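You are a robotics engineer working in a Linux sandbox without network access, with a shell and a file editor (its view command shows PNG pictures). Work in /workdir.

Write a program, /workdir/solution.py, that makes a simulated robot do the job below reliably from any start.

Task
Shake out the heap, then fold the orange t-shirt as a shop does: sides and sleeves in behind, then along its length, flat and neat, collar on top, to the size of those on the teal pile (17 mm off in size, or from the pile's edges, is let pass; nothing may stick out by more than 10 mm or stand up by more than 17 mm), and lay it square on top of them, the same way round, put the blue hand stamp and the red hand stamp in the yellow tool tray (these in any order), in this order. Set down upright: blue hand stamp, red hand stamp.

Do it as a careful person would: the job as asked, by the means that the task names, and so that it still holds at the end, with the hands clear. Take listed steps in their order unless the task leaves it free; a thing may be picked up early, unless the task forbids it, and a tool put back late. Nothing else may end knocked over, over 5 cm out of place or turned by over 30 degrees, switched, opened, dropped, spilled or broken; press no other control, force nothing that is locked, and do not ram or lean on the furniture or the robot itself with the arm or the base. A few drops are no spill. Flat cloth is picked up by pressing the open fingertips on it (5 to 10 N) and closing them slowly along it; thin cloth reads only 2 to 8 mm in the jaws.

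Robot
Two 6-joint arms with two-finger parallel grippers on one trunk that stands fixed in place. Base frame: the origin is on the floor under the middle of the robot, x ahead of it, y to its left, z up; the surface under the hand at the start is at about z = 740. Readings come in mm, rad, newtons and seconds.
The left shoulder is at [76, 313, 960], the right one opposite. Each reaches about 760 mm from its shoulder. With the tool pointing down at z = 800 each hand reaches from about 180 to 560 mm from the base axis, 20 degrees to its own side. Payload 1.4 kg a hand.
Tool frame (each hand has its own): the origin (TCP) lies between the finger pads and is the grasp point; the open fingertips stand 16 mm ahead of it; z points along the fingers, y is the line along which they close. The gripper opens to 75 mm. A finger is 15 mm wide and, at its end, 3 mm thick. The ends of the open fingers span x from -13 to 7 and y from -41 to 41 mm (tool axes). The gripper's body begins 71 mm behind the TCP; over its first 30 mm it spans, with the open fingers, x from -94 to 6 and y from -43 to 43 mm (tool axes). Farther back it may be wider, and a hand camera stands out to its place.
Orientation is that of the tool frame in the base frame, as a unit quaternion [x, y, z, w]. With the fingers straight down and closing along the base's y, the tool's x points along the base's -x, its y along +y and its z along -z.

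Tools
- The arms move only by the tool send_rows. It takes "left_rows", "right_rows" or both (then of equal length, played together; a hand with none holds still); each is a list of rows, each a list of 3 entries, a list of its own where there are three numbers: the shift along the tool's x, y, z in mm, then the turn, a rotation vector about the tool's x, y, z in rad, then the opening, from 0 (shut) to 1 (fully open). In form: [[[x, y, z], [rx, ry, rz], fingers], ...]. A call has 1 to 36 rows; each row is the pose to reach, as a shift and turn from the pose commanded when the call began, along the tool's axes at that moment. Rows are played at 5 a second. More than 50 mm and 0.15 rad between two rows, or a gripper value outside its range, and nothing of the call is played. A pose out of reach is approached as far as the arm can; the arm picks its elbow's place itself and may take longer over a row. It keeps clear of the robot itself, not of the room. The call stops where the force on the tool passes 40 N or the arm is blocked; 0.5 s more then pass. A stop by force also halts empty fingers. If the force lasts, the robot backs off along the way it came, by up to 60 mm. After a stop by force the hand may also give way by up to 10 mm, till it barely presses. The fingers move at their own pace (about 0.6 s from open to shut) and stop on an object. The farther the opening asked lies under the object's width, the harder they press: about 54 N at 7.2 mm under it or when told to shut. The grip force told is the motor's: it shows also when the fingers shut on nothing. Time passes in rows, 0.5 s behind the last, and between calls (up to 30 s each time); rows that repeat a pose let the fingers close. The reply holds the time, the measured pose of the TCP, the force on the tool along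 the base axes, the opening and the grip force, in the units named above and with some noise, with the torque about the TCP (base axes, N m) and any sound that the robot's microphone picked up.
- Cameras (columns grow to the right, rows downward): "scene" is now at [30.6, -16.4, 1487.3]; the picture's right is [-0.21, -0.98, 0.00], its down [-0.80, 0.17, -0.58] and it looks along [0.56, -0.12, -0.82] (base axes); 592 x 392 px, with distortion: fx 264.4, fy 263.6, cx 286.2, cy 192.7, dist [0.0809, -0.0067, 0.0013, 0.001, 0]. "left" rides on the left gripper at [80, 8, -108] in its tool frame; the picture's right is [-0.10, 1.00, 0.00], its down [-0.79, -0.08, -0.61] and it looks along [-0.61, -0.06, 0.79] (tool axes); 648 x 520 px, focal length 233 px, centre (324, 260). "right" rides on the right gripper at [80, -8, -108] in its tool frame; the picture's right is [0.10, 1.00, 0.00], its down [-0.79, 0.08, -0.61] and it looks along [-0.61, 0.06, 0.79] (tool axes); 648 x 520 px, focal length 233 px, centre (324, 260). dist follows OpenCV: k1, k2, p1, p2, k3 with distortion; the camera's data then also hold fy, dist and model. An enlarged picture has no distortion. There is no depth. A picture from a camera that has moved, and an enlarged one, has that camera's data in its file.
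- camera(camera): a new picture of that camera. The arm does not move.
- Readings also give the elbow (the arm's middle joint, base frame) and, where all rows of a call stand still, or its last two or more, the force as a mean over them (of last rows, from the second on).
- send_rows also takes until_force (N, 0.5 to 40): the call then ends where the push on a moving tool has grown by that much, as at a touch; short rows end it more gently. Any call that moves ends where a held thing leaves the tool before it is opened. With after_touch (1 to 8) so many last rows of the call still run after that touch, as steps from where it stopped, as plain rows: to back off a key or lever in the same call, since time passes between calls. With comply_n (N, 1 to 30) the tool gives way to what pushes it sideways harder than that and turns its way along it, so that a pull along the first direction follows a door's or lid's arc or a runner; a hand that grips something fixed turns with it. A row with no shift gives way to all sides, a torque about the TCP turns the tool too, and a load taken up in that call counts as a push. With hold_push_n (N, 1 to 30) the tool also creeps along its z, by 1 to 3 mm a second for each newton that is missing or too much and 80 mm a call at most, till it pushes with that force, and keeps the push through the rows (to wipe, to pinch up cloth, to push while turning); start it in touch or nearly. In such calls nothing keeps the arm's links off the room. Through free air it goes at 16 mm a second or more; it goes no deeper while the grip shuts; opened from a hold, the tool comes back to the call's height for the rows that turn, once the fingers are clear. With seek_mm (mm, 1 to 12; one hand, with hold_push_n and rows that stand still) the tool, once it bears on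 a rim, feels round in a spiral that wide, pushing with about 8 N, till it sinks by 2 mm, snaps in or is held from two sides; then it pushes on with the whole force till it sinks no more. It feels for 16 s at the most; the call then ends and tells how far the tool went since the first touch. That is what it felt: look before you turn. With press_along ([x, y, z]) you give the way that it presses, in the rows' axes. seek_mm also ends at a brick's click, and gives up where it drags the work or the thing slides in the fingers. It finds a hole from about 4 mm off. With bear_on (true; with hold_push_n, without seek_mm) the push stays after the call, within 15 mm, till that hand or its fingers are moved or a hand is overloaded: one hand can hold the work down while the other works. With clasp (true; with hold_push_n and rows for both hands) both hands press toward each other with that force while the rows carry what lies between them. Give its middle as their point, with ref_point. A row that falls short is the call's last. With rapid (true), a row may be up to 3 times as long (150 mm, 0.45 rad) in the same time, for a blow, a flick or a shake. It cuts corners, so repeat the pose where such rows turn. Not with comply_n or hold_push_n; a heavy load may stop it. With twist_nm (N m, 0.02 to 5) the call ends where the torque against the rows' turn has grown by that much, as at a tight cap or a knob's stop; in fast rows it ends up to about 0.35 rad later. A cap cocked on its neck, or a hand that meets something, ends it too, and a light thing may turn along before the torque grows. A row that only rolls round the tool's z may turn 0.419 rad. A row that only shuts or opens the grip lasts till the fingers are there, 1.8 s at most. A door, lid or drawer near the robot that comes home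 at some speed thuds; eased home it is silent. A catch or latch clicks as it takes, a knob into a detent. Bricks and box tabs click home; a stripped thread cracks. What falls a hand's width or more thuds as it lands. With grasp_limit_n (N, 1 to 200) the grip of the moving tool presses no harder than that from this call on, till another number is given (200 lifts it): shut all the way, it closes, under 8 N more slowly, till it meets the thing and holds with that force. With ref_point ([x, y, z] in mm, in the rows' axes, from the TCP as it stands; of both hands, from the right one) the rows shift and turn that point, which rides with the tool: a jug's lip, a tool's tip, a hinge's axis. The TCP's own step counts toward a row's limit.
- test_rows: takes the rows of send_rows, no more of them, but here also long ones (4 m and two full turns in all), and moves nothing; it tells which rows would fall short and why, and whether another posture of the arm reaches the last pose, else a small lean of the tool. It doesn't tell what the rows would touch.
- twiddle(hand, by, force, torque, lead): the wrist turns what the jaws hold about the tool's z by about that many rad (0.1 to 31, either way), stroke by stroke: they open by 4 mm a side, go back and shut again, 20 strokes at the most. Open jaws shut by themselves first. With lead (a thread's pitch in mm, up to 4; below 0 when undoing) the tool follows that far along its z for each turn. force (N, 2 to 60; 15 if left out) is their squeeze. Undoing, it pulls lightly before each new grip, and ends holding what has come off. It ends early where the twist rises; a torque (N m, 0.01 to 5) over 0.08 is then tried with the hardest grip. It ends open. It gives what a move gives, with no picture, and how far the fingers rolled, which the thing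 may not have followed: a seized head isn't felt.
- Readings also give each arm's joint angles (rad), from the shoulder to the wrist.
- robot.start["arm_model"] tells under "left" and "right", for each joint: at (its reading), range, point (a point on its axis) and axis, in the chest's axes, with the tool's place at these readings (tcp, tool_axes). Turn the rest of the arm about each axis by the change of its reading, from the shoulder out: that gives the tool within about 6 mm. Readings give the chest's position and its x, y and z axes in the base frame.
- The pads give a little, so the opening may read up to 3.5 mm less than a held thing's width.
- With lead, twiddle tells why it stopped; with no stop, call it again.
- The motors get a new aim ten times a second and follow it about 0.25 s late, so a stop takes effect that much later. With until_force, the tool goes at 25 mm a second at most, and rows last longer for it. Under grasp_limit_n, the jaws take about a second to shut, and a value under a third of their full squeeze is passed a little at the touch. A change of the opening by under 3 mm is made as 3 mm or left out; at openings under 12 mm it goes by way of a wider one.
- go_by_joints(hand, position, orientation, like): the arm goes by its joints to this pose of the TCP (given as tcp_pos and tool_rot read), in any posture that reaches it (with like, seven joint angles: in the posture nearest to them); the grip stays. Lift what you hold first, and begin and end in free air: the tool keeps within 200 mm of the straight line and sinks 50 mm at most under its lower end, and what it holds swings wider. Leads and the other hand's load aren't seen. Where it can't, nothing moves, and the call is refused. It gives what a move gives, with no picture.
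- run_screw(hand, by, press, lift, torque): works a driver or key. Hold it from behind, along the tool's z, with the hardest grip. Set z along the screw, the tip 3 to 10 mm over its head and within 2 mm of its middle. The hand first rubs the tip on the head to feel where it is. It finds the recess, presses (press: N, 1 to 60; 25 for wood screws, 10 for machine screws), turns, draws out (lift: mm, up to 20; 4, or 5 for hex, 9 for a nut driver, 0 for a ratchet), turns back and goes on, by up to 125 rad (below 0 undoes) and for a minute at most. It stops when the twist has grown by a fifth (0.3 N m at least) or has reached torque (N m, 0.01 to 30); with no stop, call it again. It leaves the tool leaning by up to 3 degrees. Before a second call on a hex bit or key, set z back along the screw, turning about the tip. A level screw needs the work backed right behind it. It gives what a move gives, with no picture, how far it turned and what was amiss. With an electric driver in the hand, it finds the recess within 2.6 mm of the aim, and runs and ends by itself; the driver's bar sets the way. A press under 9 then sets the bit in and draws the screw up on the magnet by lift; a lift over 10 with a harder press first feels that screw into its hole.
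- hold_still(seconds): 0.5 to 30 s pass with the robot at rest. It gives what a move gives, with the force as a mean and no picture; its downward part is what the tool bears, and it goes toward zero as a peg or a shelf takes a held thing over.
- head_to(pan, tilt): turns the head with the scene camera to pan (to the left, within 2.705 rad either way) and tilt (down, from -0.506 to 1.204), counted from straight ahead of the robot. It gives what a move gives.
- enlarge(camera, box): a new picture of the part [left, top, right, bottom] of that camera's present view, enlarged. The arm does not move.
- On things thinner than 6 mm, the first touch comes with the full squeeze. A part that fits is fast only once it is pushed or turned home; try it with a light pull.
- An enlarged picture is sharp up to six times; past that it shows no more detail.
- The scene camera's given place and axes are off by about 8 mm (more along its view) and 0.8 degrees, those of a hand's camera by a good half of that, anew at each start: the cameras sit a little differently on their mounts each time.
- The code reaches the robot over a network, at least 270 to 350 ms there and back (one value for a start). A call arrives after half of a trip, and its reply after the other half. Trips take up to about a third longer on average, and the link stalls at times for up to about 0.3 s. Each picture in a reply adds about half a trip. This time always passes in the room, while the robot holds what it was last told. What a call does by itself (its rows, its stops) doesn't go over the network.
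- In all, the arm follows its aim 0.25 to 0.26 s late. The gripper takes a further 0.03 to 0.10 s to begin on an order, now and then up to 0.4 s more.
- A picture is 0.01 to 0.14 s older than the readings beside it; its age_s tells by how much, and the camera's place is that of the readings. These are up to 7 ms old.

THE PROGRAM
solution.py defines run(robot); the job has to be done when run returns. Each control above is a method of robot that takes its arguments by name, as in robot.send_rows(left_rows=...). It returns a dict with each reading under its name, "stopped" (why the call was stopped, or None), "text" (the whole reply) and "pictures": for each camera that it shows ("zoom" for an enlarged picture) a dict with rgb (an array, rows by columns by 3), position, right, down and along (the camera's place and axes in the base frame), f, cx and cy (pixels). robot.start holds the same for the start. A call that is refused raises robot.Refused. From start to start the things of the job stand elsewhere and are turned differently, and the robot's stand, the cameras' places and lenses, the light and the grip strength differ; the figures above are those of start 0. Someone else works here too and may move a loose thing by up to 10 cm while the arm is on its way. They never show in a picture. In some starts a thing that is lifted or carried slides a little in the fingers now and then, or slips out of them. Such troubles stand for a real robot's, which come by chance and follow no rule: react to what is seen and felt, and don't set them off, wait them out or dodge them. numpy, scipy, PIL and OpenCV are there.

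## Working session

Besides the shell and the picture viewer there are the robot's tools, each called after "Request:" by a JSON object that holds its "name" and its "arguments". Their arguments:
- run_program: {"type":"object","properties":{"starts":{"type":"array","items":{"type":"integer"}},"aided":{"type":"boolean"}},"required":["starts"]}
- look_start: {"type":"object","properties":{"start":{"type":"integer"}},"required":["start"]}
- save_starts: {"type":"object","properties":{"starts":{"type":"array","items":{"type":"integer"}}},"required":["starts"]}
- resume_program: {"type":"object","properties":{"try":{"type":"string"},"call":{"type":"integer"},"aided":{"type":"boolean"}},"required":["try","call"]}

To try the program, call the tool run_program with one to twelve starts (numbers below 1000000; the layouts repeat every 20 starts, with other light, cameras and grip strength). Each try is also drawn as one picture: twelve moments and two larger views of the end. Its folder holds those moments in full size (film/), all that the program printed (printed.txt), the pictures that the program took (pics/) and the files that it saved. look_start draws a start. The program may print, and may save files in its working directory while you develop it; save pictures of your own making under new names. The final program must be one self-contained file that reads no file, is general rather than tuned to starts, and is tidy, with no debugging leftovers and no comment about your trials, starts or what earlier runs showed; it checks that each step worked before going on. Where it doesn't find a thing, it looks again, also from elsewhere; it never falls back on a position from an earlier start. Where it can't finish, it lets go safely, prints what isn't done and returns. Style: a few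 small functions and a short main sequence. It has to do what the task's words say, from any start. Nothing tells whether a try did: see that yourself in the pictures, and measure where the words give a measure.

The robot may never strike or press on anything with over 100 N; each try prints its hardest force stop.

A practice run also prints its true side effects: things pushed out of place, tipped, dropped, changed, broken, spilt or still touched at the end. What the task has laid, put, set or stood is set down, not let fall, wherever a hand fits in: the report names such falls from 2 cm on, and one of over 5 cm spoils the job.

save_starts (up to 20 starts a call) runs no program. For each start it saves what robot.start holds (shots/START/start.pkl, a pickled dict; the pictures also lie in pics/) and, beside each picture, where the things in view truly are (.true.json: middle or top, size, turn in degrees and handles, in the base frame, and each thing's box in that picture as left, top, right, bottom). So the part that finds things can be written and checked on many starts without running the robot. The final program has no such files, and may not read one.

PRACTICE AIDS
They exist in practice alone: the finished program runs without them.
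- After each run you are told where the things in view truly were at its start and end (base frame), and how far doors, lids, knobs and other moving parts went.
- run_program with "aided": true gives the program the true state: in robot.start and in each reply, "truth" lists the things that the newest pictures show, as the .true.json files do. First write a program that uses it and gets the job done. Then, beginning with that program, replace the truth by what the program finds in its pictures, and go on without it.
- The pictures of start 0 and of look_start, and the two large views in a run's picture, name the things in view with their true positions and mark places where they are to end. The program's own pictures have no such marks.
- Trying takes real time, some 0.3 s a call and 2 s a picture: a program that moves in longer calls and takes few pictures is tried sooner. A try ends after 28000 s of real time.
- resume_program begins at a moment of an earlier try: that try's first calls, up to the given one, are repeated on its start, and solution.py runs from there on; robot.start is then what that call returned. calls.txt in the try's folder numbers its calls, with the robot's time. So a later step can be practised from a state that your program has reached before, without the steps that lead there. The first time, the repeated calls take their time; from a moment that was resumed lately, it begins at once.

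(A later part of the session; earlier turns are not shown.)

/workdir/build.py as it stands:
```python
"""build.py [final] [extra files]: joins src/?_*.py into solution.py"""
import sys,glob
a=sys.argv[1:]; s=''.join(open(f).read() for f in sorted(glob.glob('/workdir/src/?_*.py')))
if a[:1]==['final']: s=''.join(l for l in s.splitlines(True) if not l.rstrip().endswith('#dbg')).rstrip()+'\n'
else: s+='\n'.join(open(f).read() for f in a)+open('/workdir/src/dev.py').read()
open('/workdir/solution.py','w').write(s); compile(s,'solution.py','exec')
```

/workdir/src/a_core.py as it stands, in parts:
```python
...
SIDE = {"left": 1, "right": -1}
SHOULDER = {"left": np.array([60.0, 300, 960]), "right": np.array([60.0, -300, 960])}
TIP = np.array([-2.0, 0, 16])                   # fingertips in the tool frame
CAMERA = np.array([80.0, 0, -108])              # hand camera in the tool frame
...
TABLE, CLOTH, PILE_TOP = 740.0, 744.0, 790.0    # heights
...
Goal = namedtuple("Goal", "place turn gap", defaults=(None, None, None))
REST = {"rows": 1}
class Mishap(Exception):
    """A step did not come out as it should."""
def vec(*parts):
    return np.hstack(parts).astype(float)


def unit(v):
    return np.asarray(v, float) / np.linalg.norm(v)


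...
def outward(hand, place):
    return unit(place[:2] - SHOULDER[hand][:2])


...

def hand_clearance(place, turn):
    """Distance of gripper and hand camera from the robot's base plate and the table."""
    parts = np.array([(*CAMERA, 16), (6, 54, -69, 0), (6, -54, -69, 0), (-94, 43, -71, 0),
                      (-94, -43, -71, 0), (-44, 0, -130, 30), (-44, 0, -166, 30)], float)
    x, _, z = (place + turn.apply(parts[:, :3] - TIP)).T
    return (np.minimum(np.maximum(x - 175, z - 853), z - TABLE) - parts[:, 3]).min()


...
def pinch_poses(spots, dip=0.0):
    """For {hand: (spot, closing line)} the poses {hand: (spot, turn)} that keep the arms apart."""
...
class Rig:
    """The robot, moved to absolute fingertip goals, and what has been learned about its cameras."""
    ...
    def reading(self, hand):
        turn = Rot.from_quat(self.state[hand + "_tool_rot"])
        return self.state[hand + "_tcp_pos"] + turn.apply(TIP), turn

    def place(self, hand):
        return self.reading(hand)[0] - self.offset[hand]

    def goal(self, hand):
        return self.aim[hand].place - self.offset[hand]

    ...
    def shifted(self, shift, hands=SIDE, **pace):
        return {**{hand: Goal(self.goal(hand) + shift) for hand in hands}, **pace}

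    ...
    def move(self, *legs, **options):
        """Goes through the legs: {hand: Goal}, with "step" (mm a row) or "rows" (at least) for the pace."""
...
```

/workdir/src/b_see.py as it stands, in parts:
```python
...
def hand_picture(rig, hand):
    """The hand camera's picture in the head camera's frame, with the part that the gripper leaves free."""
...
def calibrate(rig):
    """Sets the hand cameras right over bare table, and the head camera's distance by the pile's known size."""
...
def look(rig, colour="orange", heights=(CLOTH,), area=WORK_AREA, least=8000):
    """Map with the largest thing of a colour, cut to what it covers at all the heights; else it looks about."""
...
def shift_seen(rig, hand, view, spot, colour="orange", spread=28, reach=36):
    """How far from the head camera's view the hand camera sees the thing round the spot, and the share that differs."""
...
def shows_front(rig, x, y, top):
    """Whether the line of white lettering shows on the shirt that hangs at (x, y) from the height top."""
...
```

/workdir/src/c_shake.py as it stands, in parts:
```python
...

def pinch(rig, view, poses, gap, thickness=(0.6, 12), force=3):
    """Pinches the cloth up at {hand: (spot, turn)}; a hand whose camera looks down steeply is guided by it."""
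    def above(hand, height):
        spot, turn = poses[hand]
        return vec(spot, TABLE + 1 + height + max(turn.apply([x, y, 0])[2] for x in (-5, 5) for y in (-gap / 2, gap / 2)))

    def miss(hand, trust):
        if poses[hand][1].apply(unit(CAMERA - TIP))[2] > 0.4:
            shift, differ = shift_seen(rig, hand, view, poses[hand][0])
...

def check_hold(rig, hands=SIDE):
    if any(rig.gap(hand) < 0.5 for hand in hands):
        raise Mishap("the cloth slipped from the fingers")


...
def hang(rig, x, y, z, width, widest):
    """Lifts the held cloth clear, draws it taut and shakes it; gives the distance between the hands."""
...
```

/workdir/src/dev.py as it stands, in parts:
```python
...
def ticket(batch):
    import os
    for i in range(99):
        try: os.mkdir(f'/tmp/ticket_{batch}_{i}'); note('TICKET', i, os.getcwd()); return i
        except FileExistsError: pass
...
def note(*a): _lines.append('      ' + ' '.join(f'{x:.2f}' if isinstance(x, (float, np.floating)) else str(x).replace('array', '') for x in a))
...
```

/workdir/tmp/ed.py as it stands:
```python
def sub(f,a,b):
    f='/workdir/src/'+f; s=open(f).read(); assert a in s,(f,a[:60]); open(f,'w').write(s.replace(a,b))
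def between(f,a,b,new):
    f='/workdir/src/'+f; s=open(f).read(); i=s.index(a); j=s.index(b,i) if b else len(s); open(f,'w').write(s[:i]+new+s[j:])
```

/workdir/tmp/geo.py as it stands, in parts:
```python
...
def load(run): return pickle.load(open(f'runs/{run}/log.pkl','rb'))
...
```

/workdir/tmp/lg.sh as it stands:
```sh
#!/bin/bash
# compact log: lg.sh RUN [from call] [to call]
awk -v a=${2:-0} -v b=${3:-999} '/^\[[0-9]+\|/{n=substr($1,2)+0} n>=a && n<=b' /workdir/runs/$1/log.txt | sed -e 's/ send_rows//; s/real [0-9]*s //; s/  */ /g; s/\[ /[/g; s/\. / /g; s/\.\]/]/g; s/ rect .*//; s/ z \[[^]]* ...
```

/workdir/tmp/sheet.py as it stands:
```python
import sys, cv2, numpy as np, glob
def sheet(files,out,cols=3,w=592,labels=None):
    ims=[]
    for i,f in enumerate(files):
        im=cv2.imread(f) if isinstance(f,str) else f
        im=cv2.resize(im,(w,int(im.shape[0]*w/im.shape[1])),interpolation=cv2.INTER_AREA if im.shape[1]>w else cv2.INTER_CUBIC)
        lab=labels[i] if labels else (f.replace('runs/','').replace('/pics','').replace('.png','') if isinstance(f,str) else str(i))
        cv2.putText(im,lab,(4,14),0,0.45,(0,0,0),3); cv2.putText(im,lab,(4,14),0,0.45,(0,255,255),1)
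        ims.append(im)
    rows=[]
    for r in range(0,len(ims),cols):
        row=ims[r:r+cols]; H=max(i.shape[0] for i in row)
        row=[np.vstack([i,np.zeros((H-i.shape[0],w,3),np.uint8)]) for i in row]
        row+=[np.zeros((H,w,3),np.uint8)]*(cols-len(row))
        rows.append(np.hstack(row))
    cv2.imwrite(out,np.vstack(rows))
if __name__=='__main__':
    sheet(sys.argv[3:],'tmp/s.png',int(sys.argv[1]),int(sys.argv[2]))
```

Request:
{"name": "run_program", "arguments": {"starts": [9,15,18,32,35,38,49,52,55,58,39,59], "aided": true}}

```text
start 9: the program ran to its end; ended at 33 s after 25 calls; force stops 0; side effects: te shirt is still touched; picture: runs/043_start9/film.png
truly, at the start (base frame, mm): orange t-shirt middle [334.0, -258.0, 772.0], its own corners (two of the hem, then the upper outer ends) [[330.0, -179.0, 741.0], [338.0, -251.0, 741.0], [236.0, -307.0, 741.0], [411.0, -203.0, 741.0]], the middle of its top edge [312.0, -342.0, 745.0], 21% lying open; blue hand stamp middle [523.0, 226.0, 771.0], turned -86.0 degrees; tray top [564.0, 343.0, 753.0], turned -86.0 degrees; red hand stamp middle [612.0, 233.0, 771.0], turned -86.0 degrees; folded teal t-shirt middle [313.0, 332.0, 780.0], turned -86.0 degrees; folded teal t-shirt middle [307.0, 337.0, 759.0], turned -89.0 degrees; shirt pile ware board middle [310.0, 335.0, 744.0], turned -87.0 degrees; class ware board middle [566.0, 310.0, 744.0], turned -86.0 degrees; yellow tool tray middle [564.0, 343.0, 764.0], turned -86.0 degrees
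truly, at the end (base frame, mm): orange t-shirt middle [329.0, -261.0, 773.0], its own corners (two of the hem, then the upper outer ends) [[329.0, -179.0, 741.0], [333.0, -254.0, 741.0], [232.0, -310.0, 799.0], [411.0, -203.0, 741.0]], the middle of its top edge [311.0, -344.0, 745.0], 21% lying open; blue hand stamp middle [523.0, 226.0, 771.0], turned -86.0 degrees; tray top [564.0, 343.0, 753.0], turned -86.0 degrees; red hand stamp middle [612.0, 233.0, 771.0], turned -86.0 degrees

start 15: the program ran to its end; ended at 44 s after 28 calls; force stops 0; side effects: te shirt is still touched; picture: runs/043_start15/film.png
truly, at the start (base frame, mm): orange t-shirt middle [334.0, -258.0, 772.0], its own corners (two of the hem, then the upper outer ends) [[330.0, -179.0, 741.0], [339.0, -251.0, 741.0], [236.0, -307.0, 741.0], [411.0, -203.0, 741.0]], the middle of its top edge [312.0, -342.0, 745.0], 21% lying open; blue hand stamp middle [531.0, 266.0, 771.0], turned -112.0 degrees; tray top [621.0, 352.0, 753.0], turned -112.0 degrees; red hand stamp middle [614.0, 232.0, 771.0], turned -112.0 degrees; folded teal t-shirt middle [328.0, 289.0, 780.0], turned -88.0 degrees; folded teal t-shirt middle [322.0, 295.0, 759.0], turned -91.0 degrees; shirt pile ware board middle [325.0, 292.0, 744.0], turned -89.0 degrees
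truly, at the end (base frame, mm): orange t-shirt middle [332.0, -257.0, 772.0], its own corners (two of the hem, then the upper outer ends) [[329.0, -178.0, 741.0], [335.0, -251.0, 741.0], [238.0, -311.0, 795.0], [415.0, -196.0, 741.0]], the middle of its top edge [312.0, -344.0, 745.0], 21% lying open; blue hand stamp middle [531.0, 266.0, 771.0], turned -112.0 degrees; tray top [621.0, 352.0, 753.0], turned -112.0 degrees; red hand stamp middle [614.0, 232.0, 771.0], turned -112.0 degrees

start 18: the program ran to its end; ended at 48 s after 31 calls; force stops 0; side effects: te shirt is still touched; picture: runs/043_start18/film.png
truly, at the start (base frame, mm): orange t-shirt middle [334.0, -258.0, 772.0], its own corners (two of the hem, then the upper outer ends) [[330.0, -179.0, 741.0], [338.0, -251.0, 741.0], [236.0, -307.0, 741.0], [411.0, -203.0, 741.0]], the middle of its top edge [312.0, -342.0, 745.0], 21% lying open; blue hand stamp middle [531.0, 231.0, 771.0], turned -87.0 degrees; tray top [576.0, 347.0, 753.0], turned -87.0 degrees; red hand stamp middle [621.0, 235.0, 771.0], turned -87.0 degrees; folded teal t-shirt middle [324.0, 314.0, 780.0], turned -87.0 degrees; folded teal t-shirt middle [318.0, 319.0, 759.0], turned -89.0 degrees; shirt pile ware board middle [321.0, 317.0, 744.0], turned -88.0 degrees; yellow tool tray middle [576.0, 347.0, 764.0], turned -87.0 degrees; class ware board middle [577.0, 314.0, 744.0], turned -87.0 degrees
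truly, at the end (base frame, mm): orange t-shirt middle [337.0, -258.0, 772.0], its own corners (two of the hem, then the upper outer ends) [[330.0, -178.0, 742.0], [337.0, -251.0, 741.0], [246.0, -310.0, 792.0], [425.0, -204.0, 741.0]], the middle of its top edge [311.0, -344.0, 745.0], 21% lying open; blue hand stamp middle [531.0, 231.0, 771.0], turned -87.0 degrees; tray top [576.0, 347.0, 753.0], turned -87.0 degrees; red hand stamp middle [621.0, 235.0, 771.0], turned -87.0 degrees

start 32: the program ran to its end; ended at 45 s after 25 calls; force stops 0; side effects: te shirt is still touched; picture: runs/043_start32/film.png
truly, at the start (base frame, mm): orange t-shirt middle [334.0, -258.0, 772.0], its own corners (two of the hem, then the upper outer ends) [[330.0, -179.0, 741.0], [338.0, -251.0, 741.0], [236.0, -307.0, 741.0], [411.0, -203.0, 741.0]], the middle of its top edge [312.0, -342.0, 745.0], 21% lying open; blue hand stamp middle [522.0, 243.0, 771.0], turned -96.0 degrees; tray top [583.0, 351.0, 753.0], turned -96.0 degrees; red hand stamp middle [611.0, 234.0, 771.0], turned -96.0 degrees; folded teal t-shirt middle [324.0, 328.0, 780.0], turned -92.0 degrees; folded teal t-shirt middle [318.0, 334.0, 759.0], turned -94.0 degrees; shirt pile ware board middle [321.0, 331.0, 744.0], turned -93.0 degrees; yellow tool tray middle [583.0, 351.0, 764.0], turned -96.0 degrees; class ware board middle [580.0, 318.0, 744.0], turned -96.0 degrees
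truly, at the end (base frame, mm): orange t-shirt middle [329.0, -258.0, 773.0], its own corners (two of the hem, then the upper outer ends) [[330.0, -179.0, 741.0], [333.0, -253.0, 741.0], [231.0, -310.0, 792.0], [413.0, -193.0, 743.0]], the middle of its top edge [311.0, -343.0, 745.0], 21% lying open; blue hand stamp middle [522.0, 243.0, 771.0], turned -96.0 degrees; tray top [583.0, 351.0, 753.0], turned -96.0 degrees; red hand stamp middle [611.0, 234.0, 771.0], turned -96.0 degrees

start 35: the program ran to its end; ended at 56 s after 31 calls; force stops 0; side effects: te shirt is still touched; picture: runs/043_start35/film.png
truly, at the start (base frame, mm): orange t-shirt middle [334.0, -258.0, 772.0], its own corners (two of the hem, then the upper outer ends) [[330.0, -179.0, 741.0], [338.0, -251.0, 741.0], [236.0, -307.0, 741.0], [411.0, -203.0, 741.0]], the middle of its top edge [312.0, -342.0, 745.0], 21% lying open; blue hand stamp middle [531.0, 266.0, 771.0], turned -112.0 degrees; tray top [621.0, 351.0, 753.0], turned -112.0 degrees; red hand stamp middle [614.0, 232.0, 771.0], turned -112.0 degrees; folded teal t-shirt middle [328.0, 289.0, 780.0], turned -88.0 degrees; folded teal t-shirt middle [322.0, 294.0, 759.0], turned -91.0 degrees; shirt pile ware board middle [325.0, 292.0, 744.0], turned -89.0 degrees
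truly, at the end (base frame, mm): orange t-shirt middle [331.0, -258.0, 772.0], its own corners (two of the hem, then the upper outer ends) [[327.0, -177.0, 741.0], [334.0, -251.0, 741.0], [233.0, -310.0, 796.0], [413.0, -202.0, 741.0]], the middle of its top edge [311.0, -344.0, 745.0], 21% lying open; blue hand stamp middle [531.0, 266.0, 771.0], turned -112.0 degrees; tray top [621.0, 351.0, 753.0], turned -112.0 degrees; red hand stamp middle [614.0, 232.0, 771.0], turned -112.0 degrees

start 38: the program ran to its end; ended at 40 s after 28 calls; force stops 0; side effects: te shirt is still touched; picture: runs/043_start38/film.png
truly, at the start (base frame, mm): orange t-shirt middle [334.0, -258.0, 772.0], its own corners (two of the hem, then the upper outer ends) [[330.0, -179.0, 741.0], [338.0, -251.0, 741.0], [236.0, -307.0, 741.0], [411.0, -203.0, 741.0]], the middle of its top edge [312.0, -342.0, 745.0], 21% lying open; blue hand stamp middle [531.0, 231.0, 771.0], turned -87.0 degrees; tray top [576.0, 347.0, 753.0], turned -87.0 degrees; red hand stamp middle [621.0, 235.0, 771.0], turned -87.0 degrees; folded teal t-shirt middle [324.0, 314.0, 780.0], turned -87.0 degrees; folded teal t-shirt middle [318.0, 319.0, 759.0], turned -89.0 degrees; shirt pile ware board middle [321.0, 317.0, 744.0], turned -88.0 degrees; yellow tool tray middle [576.0, 347.0, 764.0], turned -87.0 degrees; class ware board middle [577.0, 314.0, 744.0], turned -87.0 degrees
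truly, at the end (base frame, mm): orange t-shirt middle [330.0, -259.0, 773.0], its own corners (two of the hem, then the upper outer ends) [[330.0, -179.0, 741.0], [333.0, -253.0, 741.0], [233.0, -309.0, 797.0], [417.0, -197.0, 744.0]], the middle of its top edge [311.0, -344.0, 745.0], 21% lying open; blue hand stamp middle [531.0, 231.0, 771.0], turned -87.0 degrees; tray top [576.0, 347.0, 753.0], turned -87.0 degrees; red hand stamp middle [621.0, 235.0, 771.0], turned -87.0 degrees

start 49: the program ran to its end; ended at 35 s after 25 calls; force stops 0; side effects: te shirt is still touched; picture: runs/043_start49/film.png
truly, at the start (base frame, mm): orange t-shirt middle [334.0, -258.0, 772.0], its own corners (two of the hem, then the upper outer ends) [[330.0, -179.0, 741.0], [339.0, -251.0, 741.0], [236.0, -307.0, 741.0], [411.0, -203.0, 741.0]], the middle of its top edge [312.0, -342.0, 745.0], 21% lying open; blue hand stamp middle [523.0, 226.0, 771.0], turned -85.0 degrees; tray top [563.0, 343.0, 753.0], turned -85.0 degrees; red hand stamp middle [612.0, 233.0, 771.0], turned -85.0 degrees; folded teal t-shirt middle [313.0, 332.0, 780.0], turned -86.0 degrees; folded teal t-shirt middle [307.0, 337.0, 759.0], turned -89.0 degrees; shirt pile ware board middle [310.0, 335.0, 744.0], turned -87.0 degrees; yellow tool tray middle [563.0, 343.0, 764.0], turned -85.0 degrees; class ware board middle [566.0, 310.0, 744.0], turned -85.0 degrees
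truly, at the end (base frame, mm): orange t-shirt middle [331.0, -260.0, 772.0], its own corners (two of the hem, then the upper outer ends) [[327.0, -178.0, 741.0], [334.0, -252.0, 741.0], [239.0, -314.0, 793.0], [413.0, -195.0, 742.0]], the middle of its top edge [310.0, -346.0, 745.0], 21% lying open; blue hand stamp middle [523.0, 226.0, 771.0], turned -85.0 degrees; tray top [563.0, 343.0, 753.0], turned -85.0 degrees; red hand stamp middle [612.0, 233.0, 771.0], turned -85.0 degrees

start 52: the program ran to its end; ended at 44 s after 28 calls; force stops 0; side effects: te shirt is still touched; picture: runs/043_start52/film.png
truly, at the start (base frame, mm): orange t-shirt middle [334.0, -258.0, 772.0], its own corners (two of the hem, then the upper outer ends) [[330.0, -179.0, 741.0], [338.0, -251.0, 741.0], [236.0, -307.0, 741.0], [411.0, -203.0, 741.0]], the middle of its top edge [312.0, -342.0, 745.0], 21% lying open; blue hand stamp middle [522.0, 243.0, 771.0], turned -96.0 degrees; tray top [583.0, 351.0, 753.0], turned -96.0 degrees; red hand stamp middle [611.0, 234.0, 771.0], turned -96.0 degrees; folded teal t-shirt middle [324.0, 328.0, 780.0], turned -92.0 degrees; folded teal t-shirt middle [318.0, 334.0, 759.0], turned -94.0 degrees; shirt pile ware board middle [321.0, 331.0, 744.0], turned -93.0 degrees; yellow tool tray middle [583.0, 351.0, 764.0], turned -96.0 degrees; class ware board middle [580.0, 318.0, 744.0], turned -96.0 degrees
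truly, at the end (base frame, mm): orange t-shirt middle [335.0, -258.0, 772.0], its own corners (two of the hem, then the upper outer ends) [[330.0, -179.0, 741.0], [335.0, -252.0, 741.0], [239.0, -314.0, 797.0], [426.0, -203.0, 741.0]], the middle of its top edge [312.0, -344.0, 745.0], 22% lying open; blue hand stamp middle [522.0, 243.0, 771.0], turned -96.0 degrees; tray top [583.0, 351.0, 753.0], turned -96.0 degrees; red hand stamp middle [611.0, 234.0, 771.0], turned -96.0 degrees

start 55: the program ran to its end; ended at 38 s after 25 calls; force stops 0; side effects: te shirt is still touched; picture: runs/043_start55/film.png
truly, at the start (base frame, mm): orange t-shirt middle [334.0, -258.0, 772.0], its own corners (two of the hem, then the upper outer ends) [[330.0, -179.0, 741.0], [339.0, -251.0, 741.0], [236.0, -307.0, 741.0], [411.0, -203.0, 741.0]], the middle of its top edge [312.0, -342.0, 745.0], 21% lying open; blue hand stamp middle [531.0, 266.0, 771.0], turned -112.0 degrees; tray top [621.0, 352.0, 753.0], turned -112.0 degrees; red hand stamp middle [614.0, 232.0, 771.0], turned -112.0 degrees; folded teal t-shirt middle [328.0, 289.0, 780.0], turned -88.0 degrees; folded teal t-shirt middle [322.0, 295.0, 759.0], turned -91.0 degrees; shirt pile ware board middle [325.0, 292.0, 744.0], turned -89.0 degrees
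truly, at the end (base frame, mm): orange t-shirt middle [330.0, -258.0, 773.0], its own corners (two of the hem, then the upper outer ends) [[329.0, -179.0, 741.0], [333.0, -252.0, 741.0], [232.0, -308.0, 794.0], [413.0, -188.0, 743.0]], the middle of its top edge [312.0, -343.0, 745.0], 21% lying open; blue hand stamp middle [531.0, 266.0, 771.0], turned -112.0 degrees; tray top [621.0, 352.0, 753.0], turned -112.0 degrees; red hand stamp middle [614.0, 232.0, 771.0], turned -112.0 degrees

start 58: the program ran to its end; ended at 42 s after 26 calls; force stops 0; side effects: te shirt is still touched; picture: runs/043_start58/film.png
truly, at the start (base frame, mm): orange t-shirt middle [334.0, -258.0, 772.0], its own corners (two of the hem, then the upper outer ends) [[330.0, -179.0, 741.0], [338.0, -251.0, 741.0], [236.0, -307.0, 741.0], [411.0, -203.0, 741.0]], the middle of its top edge [312.0, -342.0, 745.0], 21% lying open; blue hand stamp middle [531.0, 231.0, 771.0], turned -87.0 degrees; tray top [576.0, 347.0, 753.0], turned -87.0 degrees; red hand stamp middle [621.0, 235.0, 771.0], turned -87.0 degrees; folded teal t-shirt middle [324.0, 314.0, 780.0], turned -87.0 degrees; folded teal t-shirt middle [318.0, 319.0, 759.0], turned -89.0 degrees; shirt pile ware board middle [321.0, 317.0, 744.0], turned -88.0 degrees; yellow tool tray middle [576.0, 347.0, 764.0], turned -87.0 degrees
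truly, at the end (base frame, mm): orange t-shirt middle [328.0, -260.0, 772.0], its own corners (two of the hem, then the upper outer ends) [[327.0, -178.0, 741.0], [329.0, -253.0, 741.0], [237.0, -313.0, 791.0], [427.0, -201.0, 741.0]], the middle of its top edge [309.0, -345.0, 745.0], 22% lying open; blue hand stamp middle [531.0, 231.0, 771.0], turned -87.0 degrees; tray top [576.0, 347.0, 753.0], turned -87.0 degrees; red hand stamp middle [621.0, 235.0, 771.0], turned -87.0 degrees

start 39: the program ran to its end; ended at 42 s after 28 calls; force stops 0; side effects: te shirt is still touched; picture: runs/043_start39/film.png
truly, at the start (base frame, mm): orange t-shirt middle [334.0, -258.0, 772.0], its own corners (two of the hem, then the upper outer ends) [[330.0, -179.0, 741.0], [338.0, -251.0, 741.0], [236.0, -307.0, 741.0], [411.0, -203.0, 741.0]], the middle of its top edge [312.0, -342.0, 745.0], 21% lying open; blue hand stamp middle [532.0, 223.0, 771.0], turned -95.0 degrees; tray top [591.0, 332.0, 753.0], turned -95.0 degrees; red hand stamp middle [622.0, 216.0, 771.0], turned -95.0 degrees; folded teal t-shirt middle [319.0, 343.0, 780.0], turned -96.0 degrees; folded teal t-shirt middle [313.0, 349.0, 759.0], turned -99.0 degrees; shirt pile ware board middle [316.0, 346.0, 744.0], turned -98.0 degrees; yellow tool tray middle [591.0, 332.0, 764.0], turned -95.0 degrees; class ware board middle [588.0, 299.0, 744.0], turned -95.0 degrees
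truly, at the end (base frame, mm): orange t-shirt middle [330.0, -259.0, 773.0], its own corners (two of the hem, then the upper outer ends) [[330.0, -179.0, 741.0], [334.0, -253.0, 741.0], [233.0, -310.0, 795.0], [417.0, -197.0, 745.0]], the middle of its top edge [311.0, -343.0, 745.0], 21% lying open; blue hand stamp middle [532.0, 223.0, 771.0], turned -95.0 degrees; tray top [591.0, 332.0, 753.0], turned -95.0 degrees; red hand stamp middle [622.0, 216.0, 771.0], turned -95.0 degrees

start 59: the program ran to its end; ended at 40 s after 28 calls; force stops 0; side effects: te shirt is still touched; picture: runs/043_start59/film.png
truly, at the start (base frame, mm): orange t-shirt middle [334.0, -258.0, 772.0], its own corners (two of the hem, then the upper outer ends) [[330.0, -179.0, 741.0], [339.0, -251.0, 741.0], [236.0, -307.0, 741.0], [411.0, -203.0, 741.0]], the middle of its top edge [312.0, -342.0, 745.0], 21% lying open; blue hand stamp middle [532.0, 224.0, 771.0], turned -95.0 degrees; tray top [591.0, 332.0, 753.0], turned -95.0 degrees; red hand stamp middle [622.0, 216.0, 771.0], turned -95.0 degrees; folded teal t-shirt middle [319.0, 343.0, 780.0], turned -96.0 degrees; folded teal t-shirt middle [313.0, 349.0, 759.0], turned -99.0 degrees; shirt pile ware board middle [316.0, 346.0, 744.0], turned -98.0 degrees; yellow tool tray middle [591.0, 332.0, 764.0], turned -95.0 degrees; class ware board middle [588.0, 299.0, 744.0], turned -95.0 degrees
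truly, at the end (base frame, mm): orange t-shirt middle [333.0, -259.0, 773.0], its own corners (two of the hem, then the upper outer ends) [[330.0, -179.0, 741.0], [335.0, -252.0, 741.0], [232.0, -310.0, 796.0], [417.0, -200.0, 745.0]], the middle of its top edge [311.0, -344.0, 745.0], 21% lying open; blue hand stamp middle [532.0, 224.0, 771.0], turned -95.0 degrees; tray top [591.0, 332.0, 753.0], turned -95.0 degrees; red hand stamp middle [622.0, 216.0, 771.0], turned -95.0 degrees
```

```bash
cd /workdir && for r in $(ls runs | grep ^043); do echo "$r $(grep VARIANT runs/$r/log.txt) $(bash tmp/lg.sh $r 10 40 400 | grep -E 'pinched left' | sed 's/| register.*//' | cut -c1-200)"; done; python3 - <<'E'
import pickle, cv2, numpy as np, sys
sys.path.insert(0,'/workdir/tmp')
from sheet import sheet
ims=[];labs=[]
for r in ['043_start9','043_start15','043_start18','043_start32','043_start55','043_start59']:
    L=pickle.load(open(f'/workdir/runs/{r}/log.pkl','rb'))
    idx=[i for i,(n,o) in enumerate(L) if n=='camera' and 'left' in o['pictures'] and 10<i]
    for i in idx[-3:]:
        p=L[i][1]['pictures']['left']['rgb'][...,::-1]
        ims.append(cv2.resize(p[170:310,230:410],None,fx=2,fy=2,interpolation=cv2.INTER_CUBIC)); labs.append(f'{r} {i}')
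sheet(ims,'/workdir/tmp/s.png',6,300,labs)
E
```

```text
043_start15       VARIANT 36 11 0.12 6 [18|9] push t=31.3  | l goal [409 -184 722] err [9.3 -11.8 21.4] F [-2.2 2.8 4.4] gap 1.8 | pinched left miss [1.3 0.6 0 ] z 743.07 gap 1.80 
043_start18       VARIANT 36 11 0 6 [18|9] push t=31.4  | l goal [404 -195 721] err [7.2 -11.8 19.1] F [-2 2.5 4.8] gap 0.0 | pinched left miss [3.2 -3.7 0 ] z 740.61 gap 0.00 
043_start32       VARIANT 27 9 0.10 5 [15|7] push t=25.1  | l goal [420 -185 721] err [8.9 -11.1 22.6] F [-1.4 1.6 4.4] gap 1.8 | pinched left miss [-2 0.6 0 ] z 743.52 gap 1.80 
043_start35       VARIANT 36 11 0.12 6 [21|11] push t=34.7  | l goal [415 -189 722] err [3.3 -5.5 19.6] F [-1.2 1.6 1.4] gap 0.0 | pinched left miss [-0.4 -1 0 ] z 741.78 gap 0.00 
043_start38       VARIANT 27 9 0.10 5 [18|9] push t=29.6  | l goal [429 -178 721] err [5.8 -11.1 22.5] F [-1.7 2.1 4.3] gap 1.8 | pinched left miss [5.2 -0.9 0 ] z 743.77 gap 1.80 
043_start39       VARIANT 27 9 0.10 5 [18|9] push t=30.8  | l goal [430 -184 721] err [5.6 -7.9 23.8] F [-1.8 2.4 4.9] gap 1.1 | pinched left miss [3.3 -3.7 0 ] z 744.35 gap 1.10 
043_start49       VARIANT 36 11 0 6 [15|7] push t=23.8  | l goal [396 -188 722] err [12.1 -15.8 26.1] F [-0.4 0.5 5.2] gap 2.5 | pinched left miss [1 5 0] z 747.78 gap 2.50 
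043_start52       VARIANT 36 11 0.12 3 [18|9] push t=31.7  | l goal [400 -190 722] err [5.5 -9.5 22.8] F [-1.2 1.1 3.3] gap 0.0 | pinched left miss [3.2 -4 0 ] z 744.79 gap 0.00 
043_start55       VARIANT 36 11 0.12 6 [15|7] push t=26.0  | l goal [421 -196 721] err [12.7 -13.9 23.3] F [-2.1 3.2 5 ] gap 2.1 | pinched left miss [-2.6 4.3 0 ] z 744.54 gap 2.10 
043_start58       VARIANT 36 11 0 6 [18|9] push t=31.9  | l goal [424 -177 721] err [13.4 -20.4 20 ] F [-2.2 2.7 5.6] gap 0.0 | pinched left miss [0.7 5.4 0 ] z 741.32 gap 0.00 
043_start59       VARIANT 36 11 0.12 3 [18|9] push t=28.8  | l goal [403 -181 721] err [3.3 -10 21.9] F [-1.3 1.3 3.2] gap 1.1 | pinched left miss [3.2 4.4 0 ] z 743.13 gap 1.10 
043_start9       VARIANT 36 11 0.12 3 [15|7] push t=22.0  | l goal [435 -194 722] err [7.1 -2.2 21.6] F [-2 2.8 3 ] gap 0.0 | pinched left miss [-0.5 -1 0 ] z 743.53 gap 0.00 
```

View /workdir/tmp/s.png

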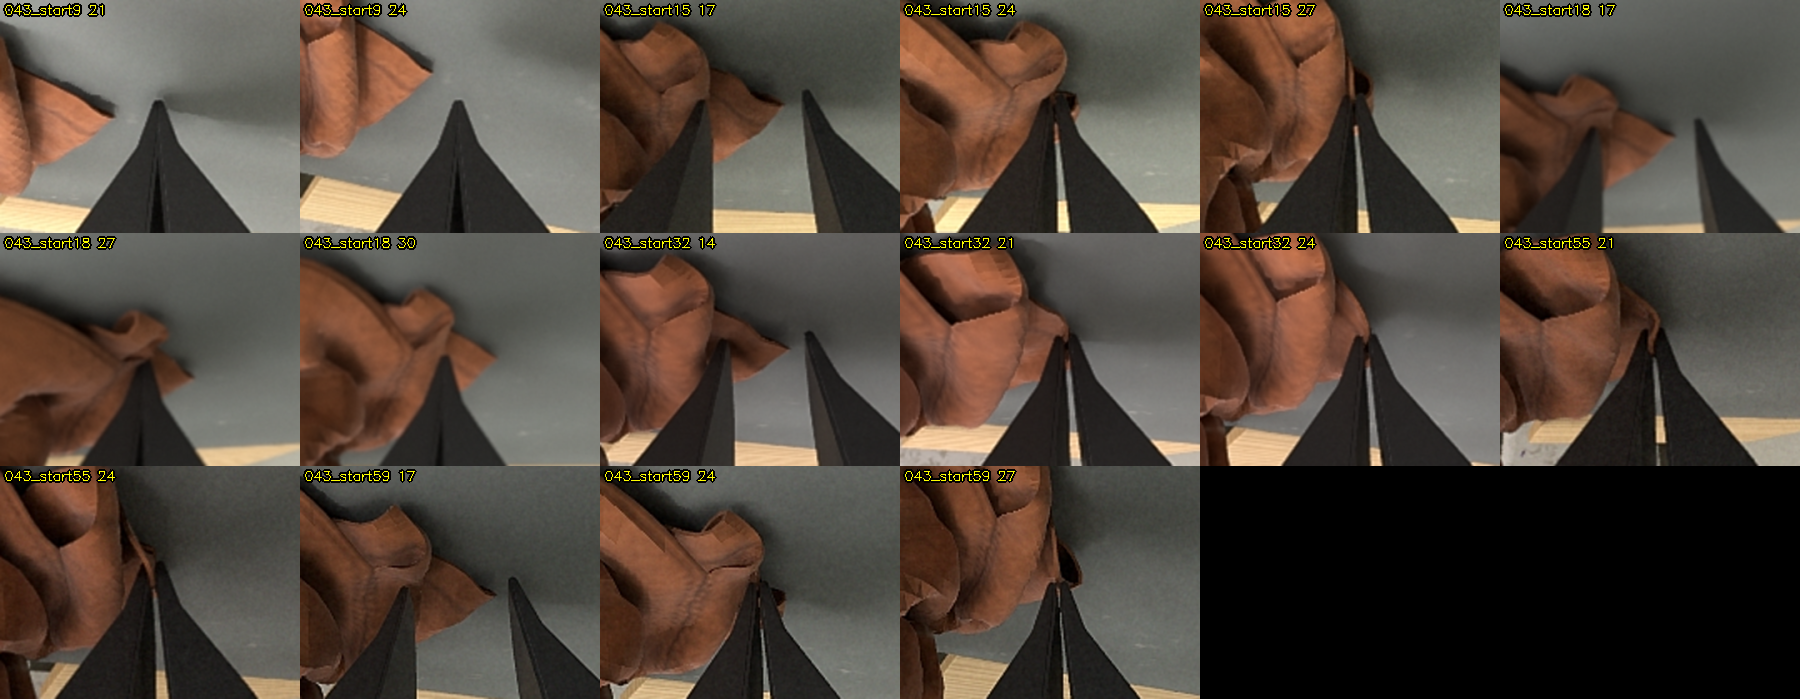

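```bash
cd /workdir && for r in 043_start55 043_start59 043_start49; do bash tmp/lg.sh $r 14 40 300 | tail -4; done;  grep -h lifted runs/043*/log.txt | tr -s ' \n' ' '
```

```text
[17|8] t=27.9  | r goal [232 -302 753] err [0.7 -3.3 1.7] F [-0.6 -1.1 0.2] gap 36.0
[18|9] push t=30.6  | r goal [232 -302 753] err [-0 -3.1 -6.4] F [-0.6 -1.8 6.3] gap 36.0 | register right [1.5 0 ] differ 0.043 offset [-4.5 6 1.6] hand off spot [-2 -1]
[20|10] push t=34.0  | r goal [230 -302 744] err [-0.7 2.1 1 ] F [0.1 -1.4 6.6] gap 2.2 | pinched right miss [2 1 0] z 744.76 gap 2.20
[23|11] t=37.0  | l goal [421 -196 790] err [-3.1 5.8 -34.4] F [-1 -0.7 -1.5] gap 2.1 | r goal [230 -302 813] err [-1.7 2.1 -11.2] F [0.8 -0.1 -1.7] gap 2.1 | lifted 2.10 2.10
[20|10] t=30.5  | r goal [217 -293 753] err [-0.5 1.2 2.9] F [0 0.3 1.9] gap 36.1
[21|11] push t=33.1  | r goal [217 -293 753] err [-1 1.1 -8.1] F [-0.4 0.2 3.6] gap 36.1 | register right [3 1.5] differ 0.030 offset [12 -10.5 -0.1] hand off spot [-4.3 1 ]
[23|12] push t=36.2  | r goal [214 -295 744] err [-1.5 3.2 1.1] F [-0.2 0 4.5] gap 2.2 | pinched right miss [4.3 -1 0 ] z 744.86 gap 2.20
[26|13] t=39.0  | l goal [403 -181 788] err [-3.6 1.1 -16.5] F [-2.3 2.9 -0.9] gap 1.1 | r goal [214 -295 813] err [0.1 2.3 -8 ] F [-0.1 0.8 -1 ] gap 2.2 | lifted 1.10 2.20
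[17|8] t=25.6  | r goal [217 -303 751] err [-1.5 0 2.7] F [-1.3 1.1 1.5] gap 36.0
[18|9] push t=28.2  | r goal [217 -303 751] err [-2.5 2.2 -12.5] F [-0.9 0.4 4.1] gap 36.0 | register right [1.5 3 ] differ 0.055 offset [4.5 -6 -4.5] hand off spot [-4.2 1.1]
[20|10] push t=31.0  | r goal [215 -306 742] err [-0.5 5.9 1.7] F [-0.3 0.1 7.7] gap 2.5 | pinched right miss [4.2 -1.1 0 ] z 743.51 gap 2.50
[23|11] t=33.7  | l goal [396 -188 792] err [-2.6 6.8 -34.5] F [-1.1 1.1 -0.8] gap 2.5 | r goal [215 -306 812] err [1.1 1.6 -15.2] F [1.5 0 -1.7] gap 2.2 | lifted 2.50 2.20
 lifted 1.80 2.50 lifted 0.00 2.40 lifted 1.80 2.60 lifted 0.00 2.40 lifted 1.80 2.30 lifted 0.70 2.60 lifted 2.50 2.20 lifted 0.00 2.50 lifted 2.10 2.10 rig.move(rig.shifted(vec(0, 0, 70), rows=3), REST); note('lifted', rig.gap('left'), rig.gap('right')) lifted 1.10 2.20 lifted 0.00 2.20 
```

```bash
cd /workdir && python3 - <<'E'
import sys; sys.path.insert(0,'tmp')
from ed import *
s=open('src/c_shake.py').read()
a=s.index('def pinch(rig'); b=s.index('def check_hold')
new='''def miss(rig, view, hand, spot, trust=1.0):
    """The way from the fingertips to the spot, by the hand's camera where that looks down steeply enough."""
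    if rig.aim[hand].turn.apply(unit(CAMERA - TIP))[2] > 0.33:
        shift, differ = shift_seen(rig, hand, view, spot)
        if differ > 0.25:
            raise Mishap("the cloth is not where it was seen")
        rig.offset[hand][:2] += trust * shift
    else: note("far pose", hand, rig.offset[hand], rig.aim[hand].turn.apply(unit(CAMERA - TIP))[2])  #dbg
    return spot - rig.place(hand)[:2]


def press_and_close(rig, view, hand, spot, level):
    """Presses the open fingertips on the spot, closes them slowly along the cloth and eases the push."""
    sink, rise = pressing(hand, spot), []
    error = miss(rig, view, hand, spot)
    touch = vec(rig.goal(hand)[:2], level)
    for trust in (1, 0.6, 0.6):
        touch += vec(error, 0)
        rig.move(*rise, {hand: Goal(touch + (0, 0, 24))}, {hand: Goal(touch + (0, 0, 6))},
                 {hand: Goal(touch + sink), "step": 12}, REST)
        rig.offset[hand][2] = np.clip(rig.reading(hand)[0][2] - level, -14, 14)
        error = miss(rig, view, hand, spot, trust)
        touch = vec((rig.goal(hand) - sink)[:2], level)
        if np.linalg.norm(error) < 5:
            break
        rise = [{hand: Goal(touch + (0, 0, 28))}]
    closing = [{hand: Goal(gap=gap)} for gap in (*np.arange(rig.aim[hand].gap - 8, 13, -8), 0)]
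    rig.move({hand: Goal(touch + sink)}, *closing, REST)
    note("pinched", hand, "miss", error, "z", rig.place(hand)[2], "gap", rig.gap(hand))  #dbg
    rig.move({hand: Goal(touch)})


def pinch(rig, view, poses, gap, thickness=(1.3, 12)):
    """Pinches the cloth up at {hand: (spot, turn)}, till the jaws read a thickness within the given ones."""
    level = {hand: TABLE + 1 + max(turn.apply([x, y, 0])[2] for x in (-5, 5) for y in (-gap / 2, gap / 2))
             for hand, (_, turn) in poses.items()}
    for hand in poses:
        rig.offset[hand][2] = 0
    rig.move(*[{hand: Goal(vec(spot, level[hand] + height), turn, gap) for hand, (spot, turn) in poses.items()}
               for height in (110, 26)], REST)
    for hand, (spot, _) in poses.items():
        for _ in range(2):
            press_and_close(rig, view, hand, spot, level[hand])
            if thickness[0] < rig.gap(hand) < thickness[1]:
                break
            rig.move({hand: Goal(gap=gap)}, rig.shifted(vec(0, 0, 36), [hand], rows=2), REST)
        else:
            raise Mishap(f"the {hand} hand did not get hold of the cloth")


'''
open('src/c_shake.py','w').write(s[:a]+new+s[b:])
sub('a_core.py','def hand_clearance(','''def pressing(hand, spot):
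    """How far beyond a spot on the table the soft arm has to aim, to press on it with some newtons and not slide."""
    far = np.linalg.norm(spot - SHOULDER[hand][:2])
    return -(6 + far**2 / 12500) * vec(min(0.3, far / 1500) * outward(hand, spot), 1)


def hand_clearance(''')
E
cat > exp/e6.py <<'E'
def experiment(robot):
    V = [(27, 9, 0.1), (36, 11, 0.1), (30, 13, 0.05)]
    gap, inset, dip = V[ticket(44) % len(V)]
    rig = Rig(robot)
    calibrate(rig)
    note('VARIANT', gap, inset, dip)
    view = look(rig)
    apart = np.linalg.norm(view.edge[:, None] - view.edge[None], axis=-1)
    ends = sorted(view.edge[list(np.unravel_index(apart.argmax(), apart.shape))], key=lambda end: -end @ vec(0.3, 1))
    out = unit(ends[0] - ends[1])
    spots = {hand: (end - inset * side * out, side * out) for (hand, side), end in zip(SIDE.items(), ends)}
    pinch(rig, view, pinch_poses(spots, dip), gap)
    for hand in SIDE: hand_picture(rig, hand)
    hang(rig, 400, -80, 1170, 340, 460); note('lifted', rig.gap('left'), rig.gap('right')); shows_front(rig, 400, -80, 1170)
    for hand in SIDE: hand_picture(rig, hand)
E
python3 build.py exp/e6.py
```

```text
(no output)
```

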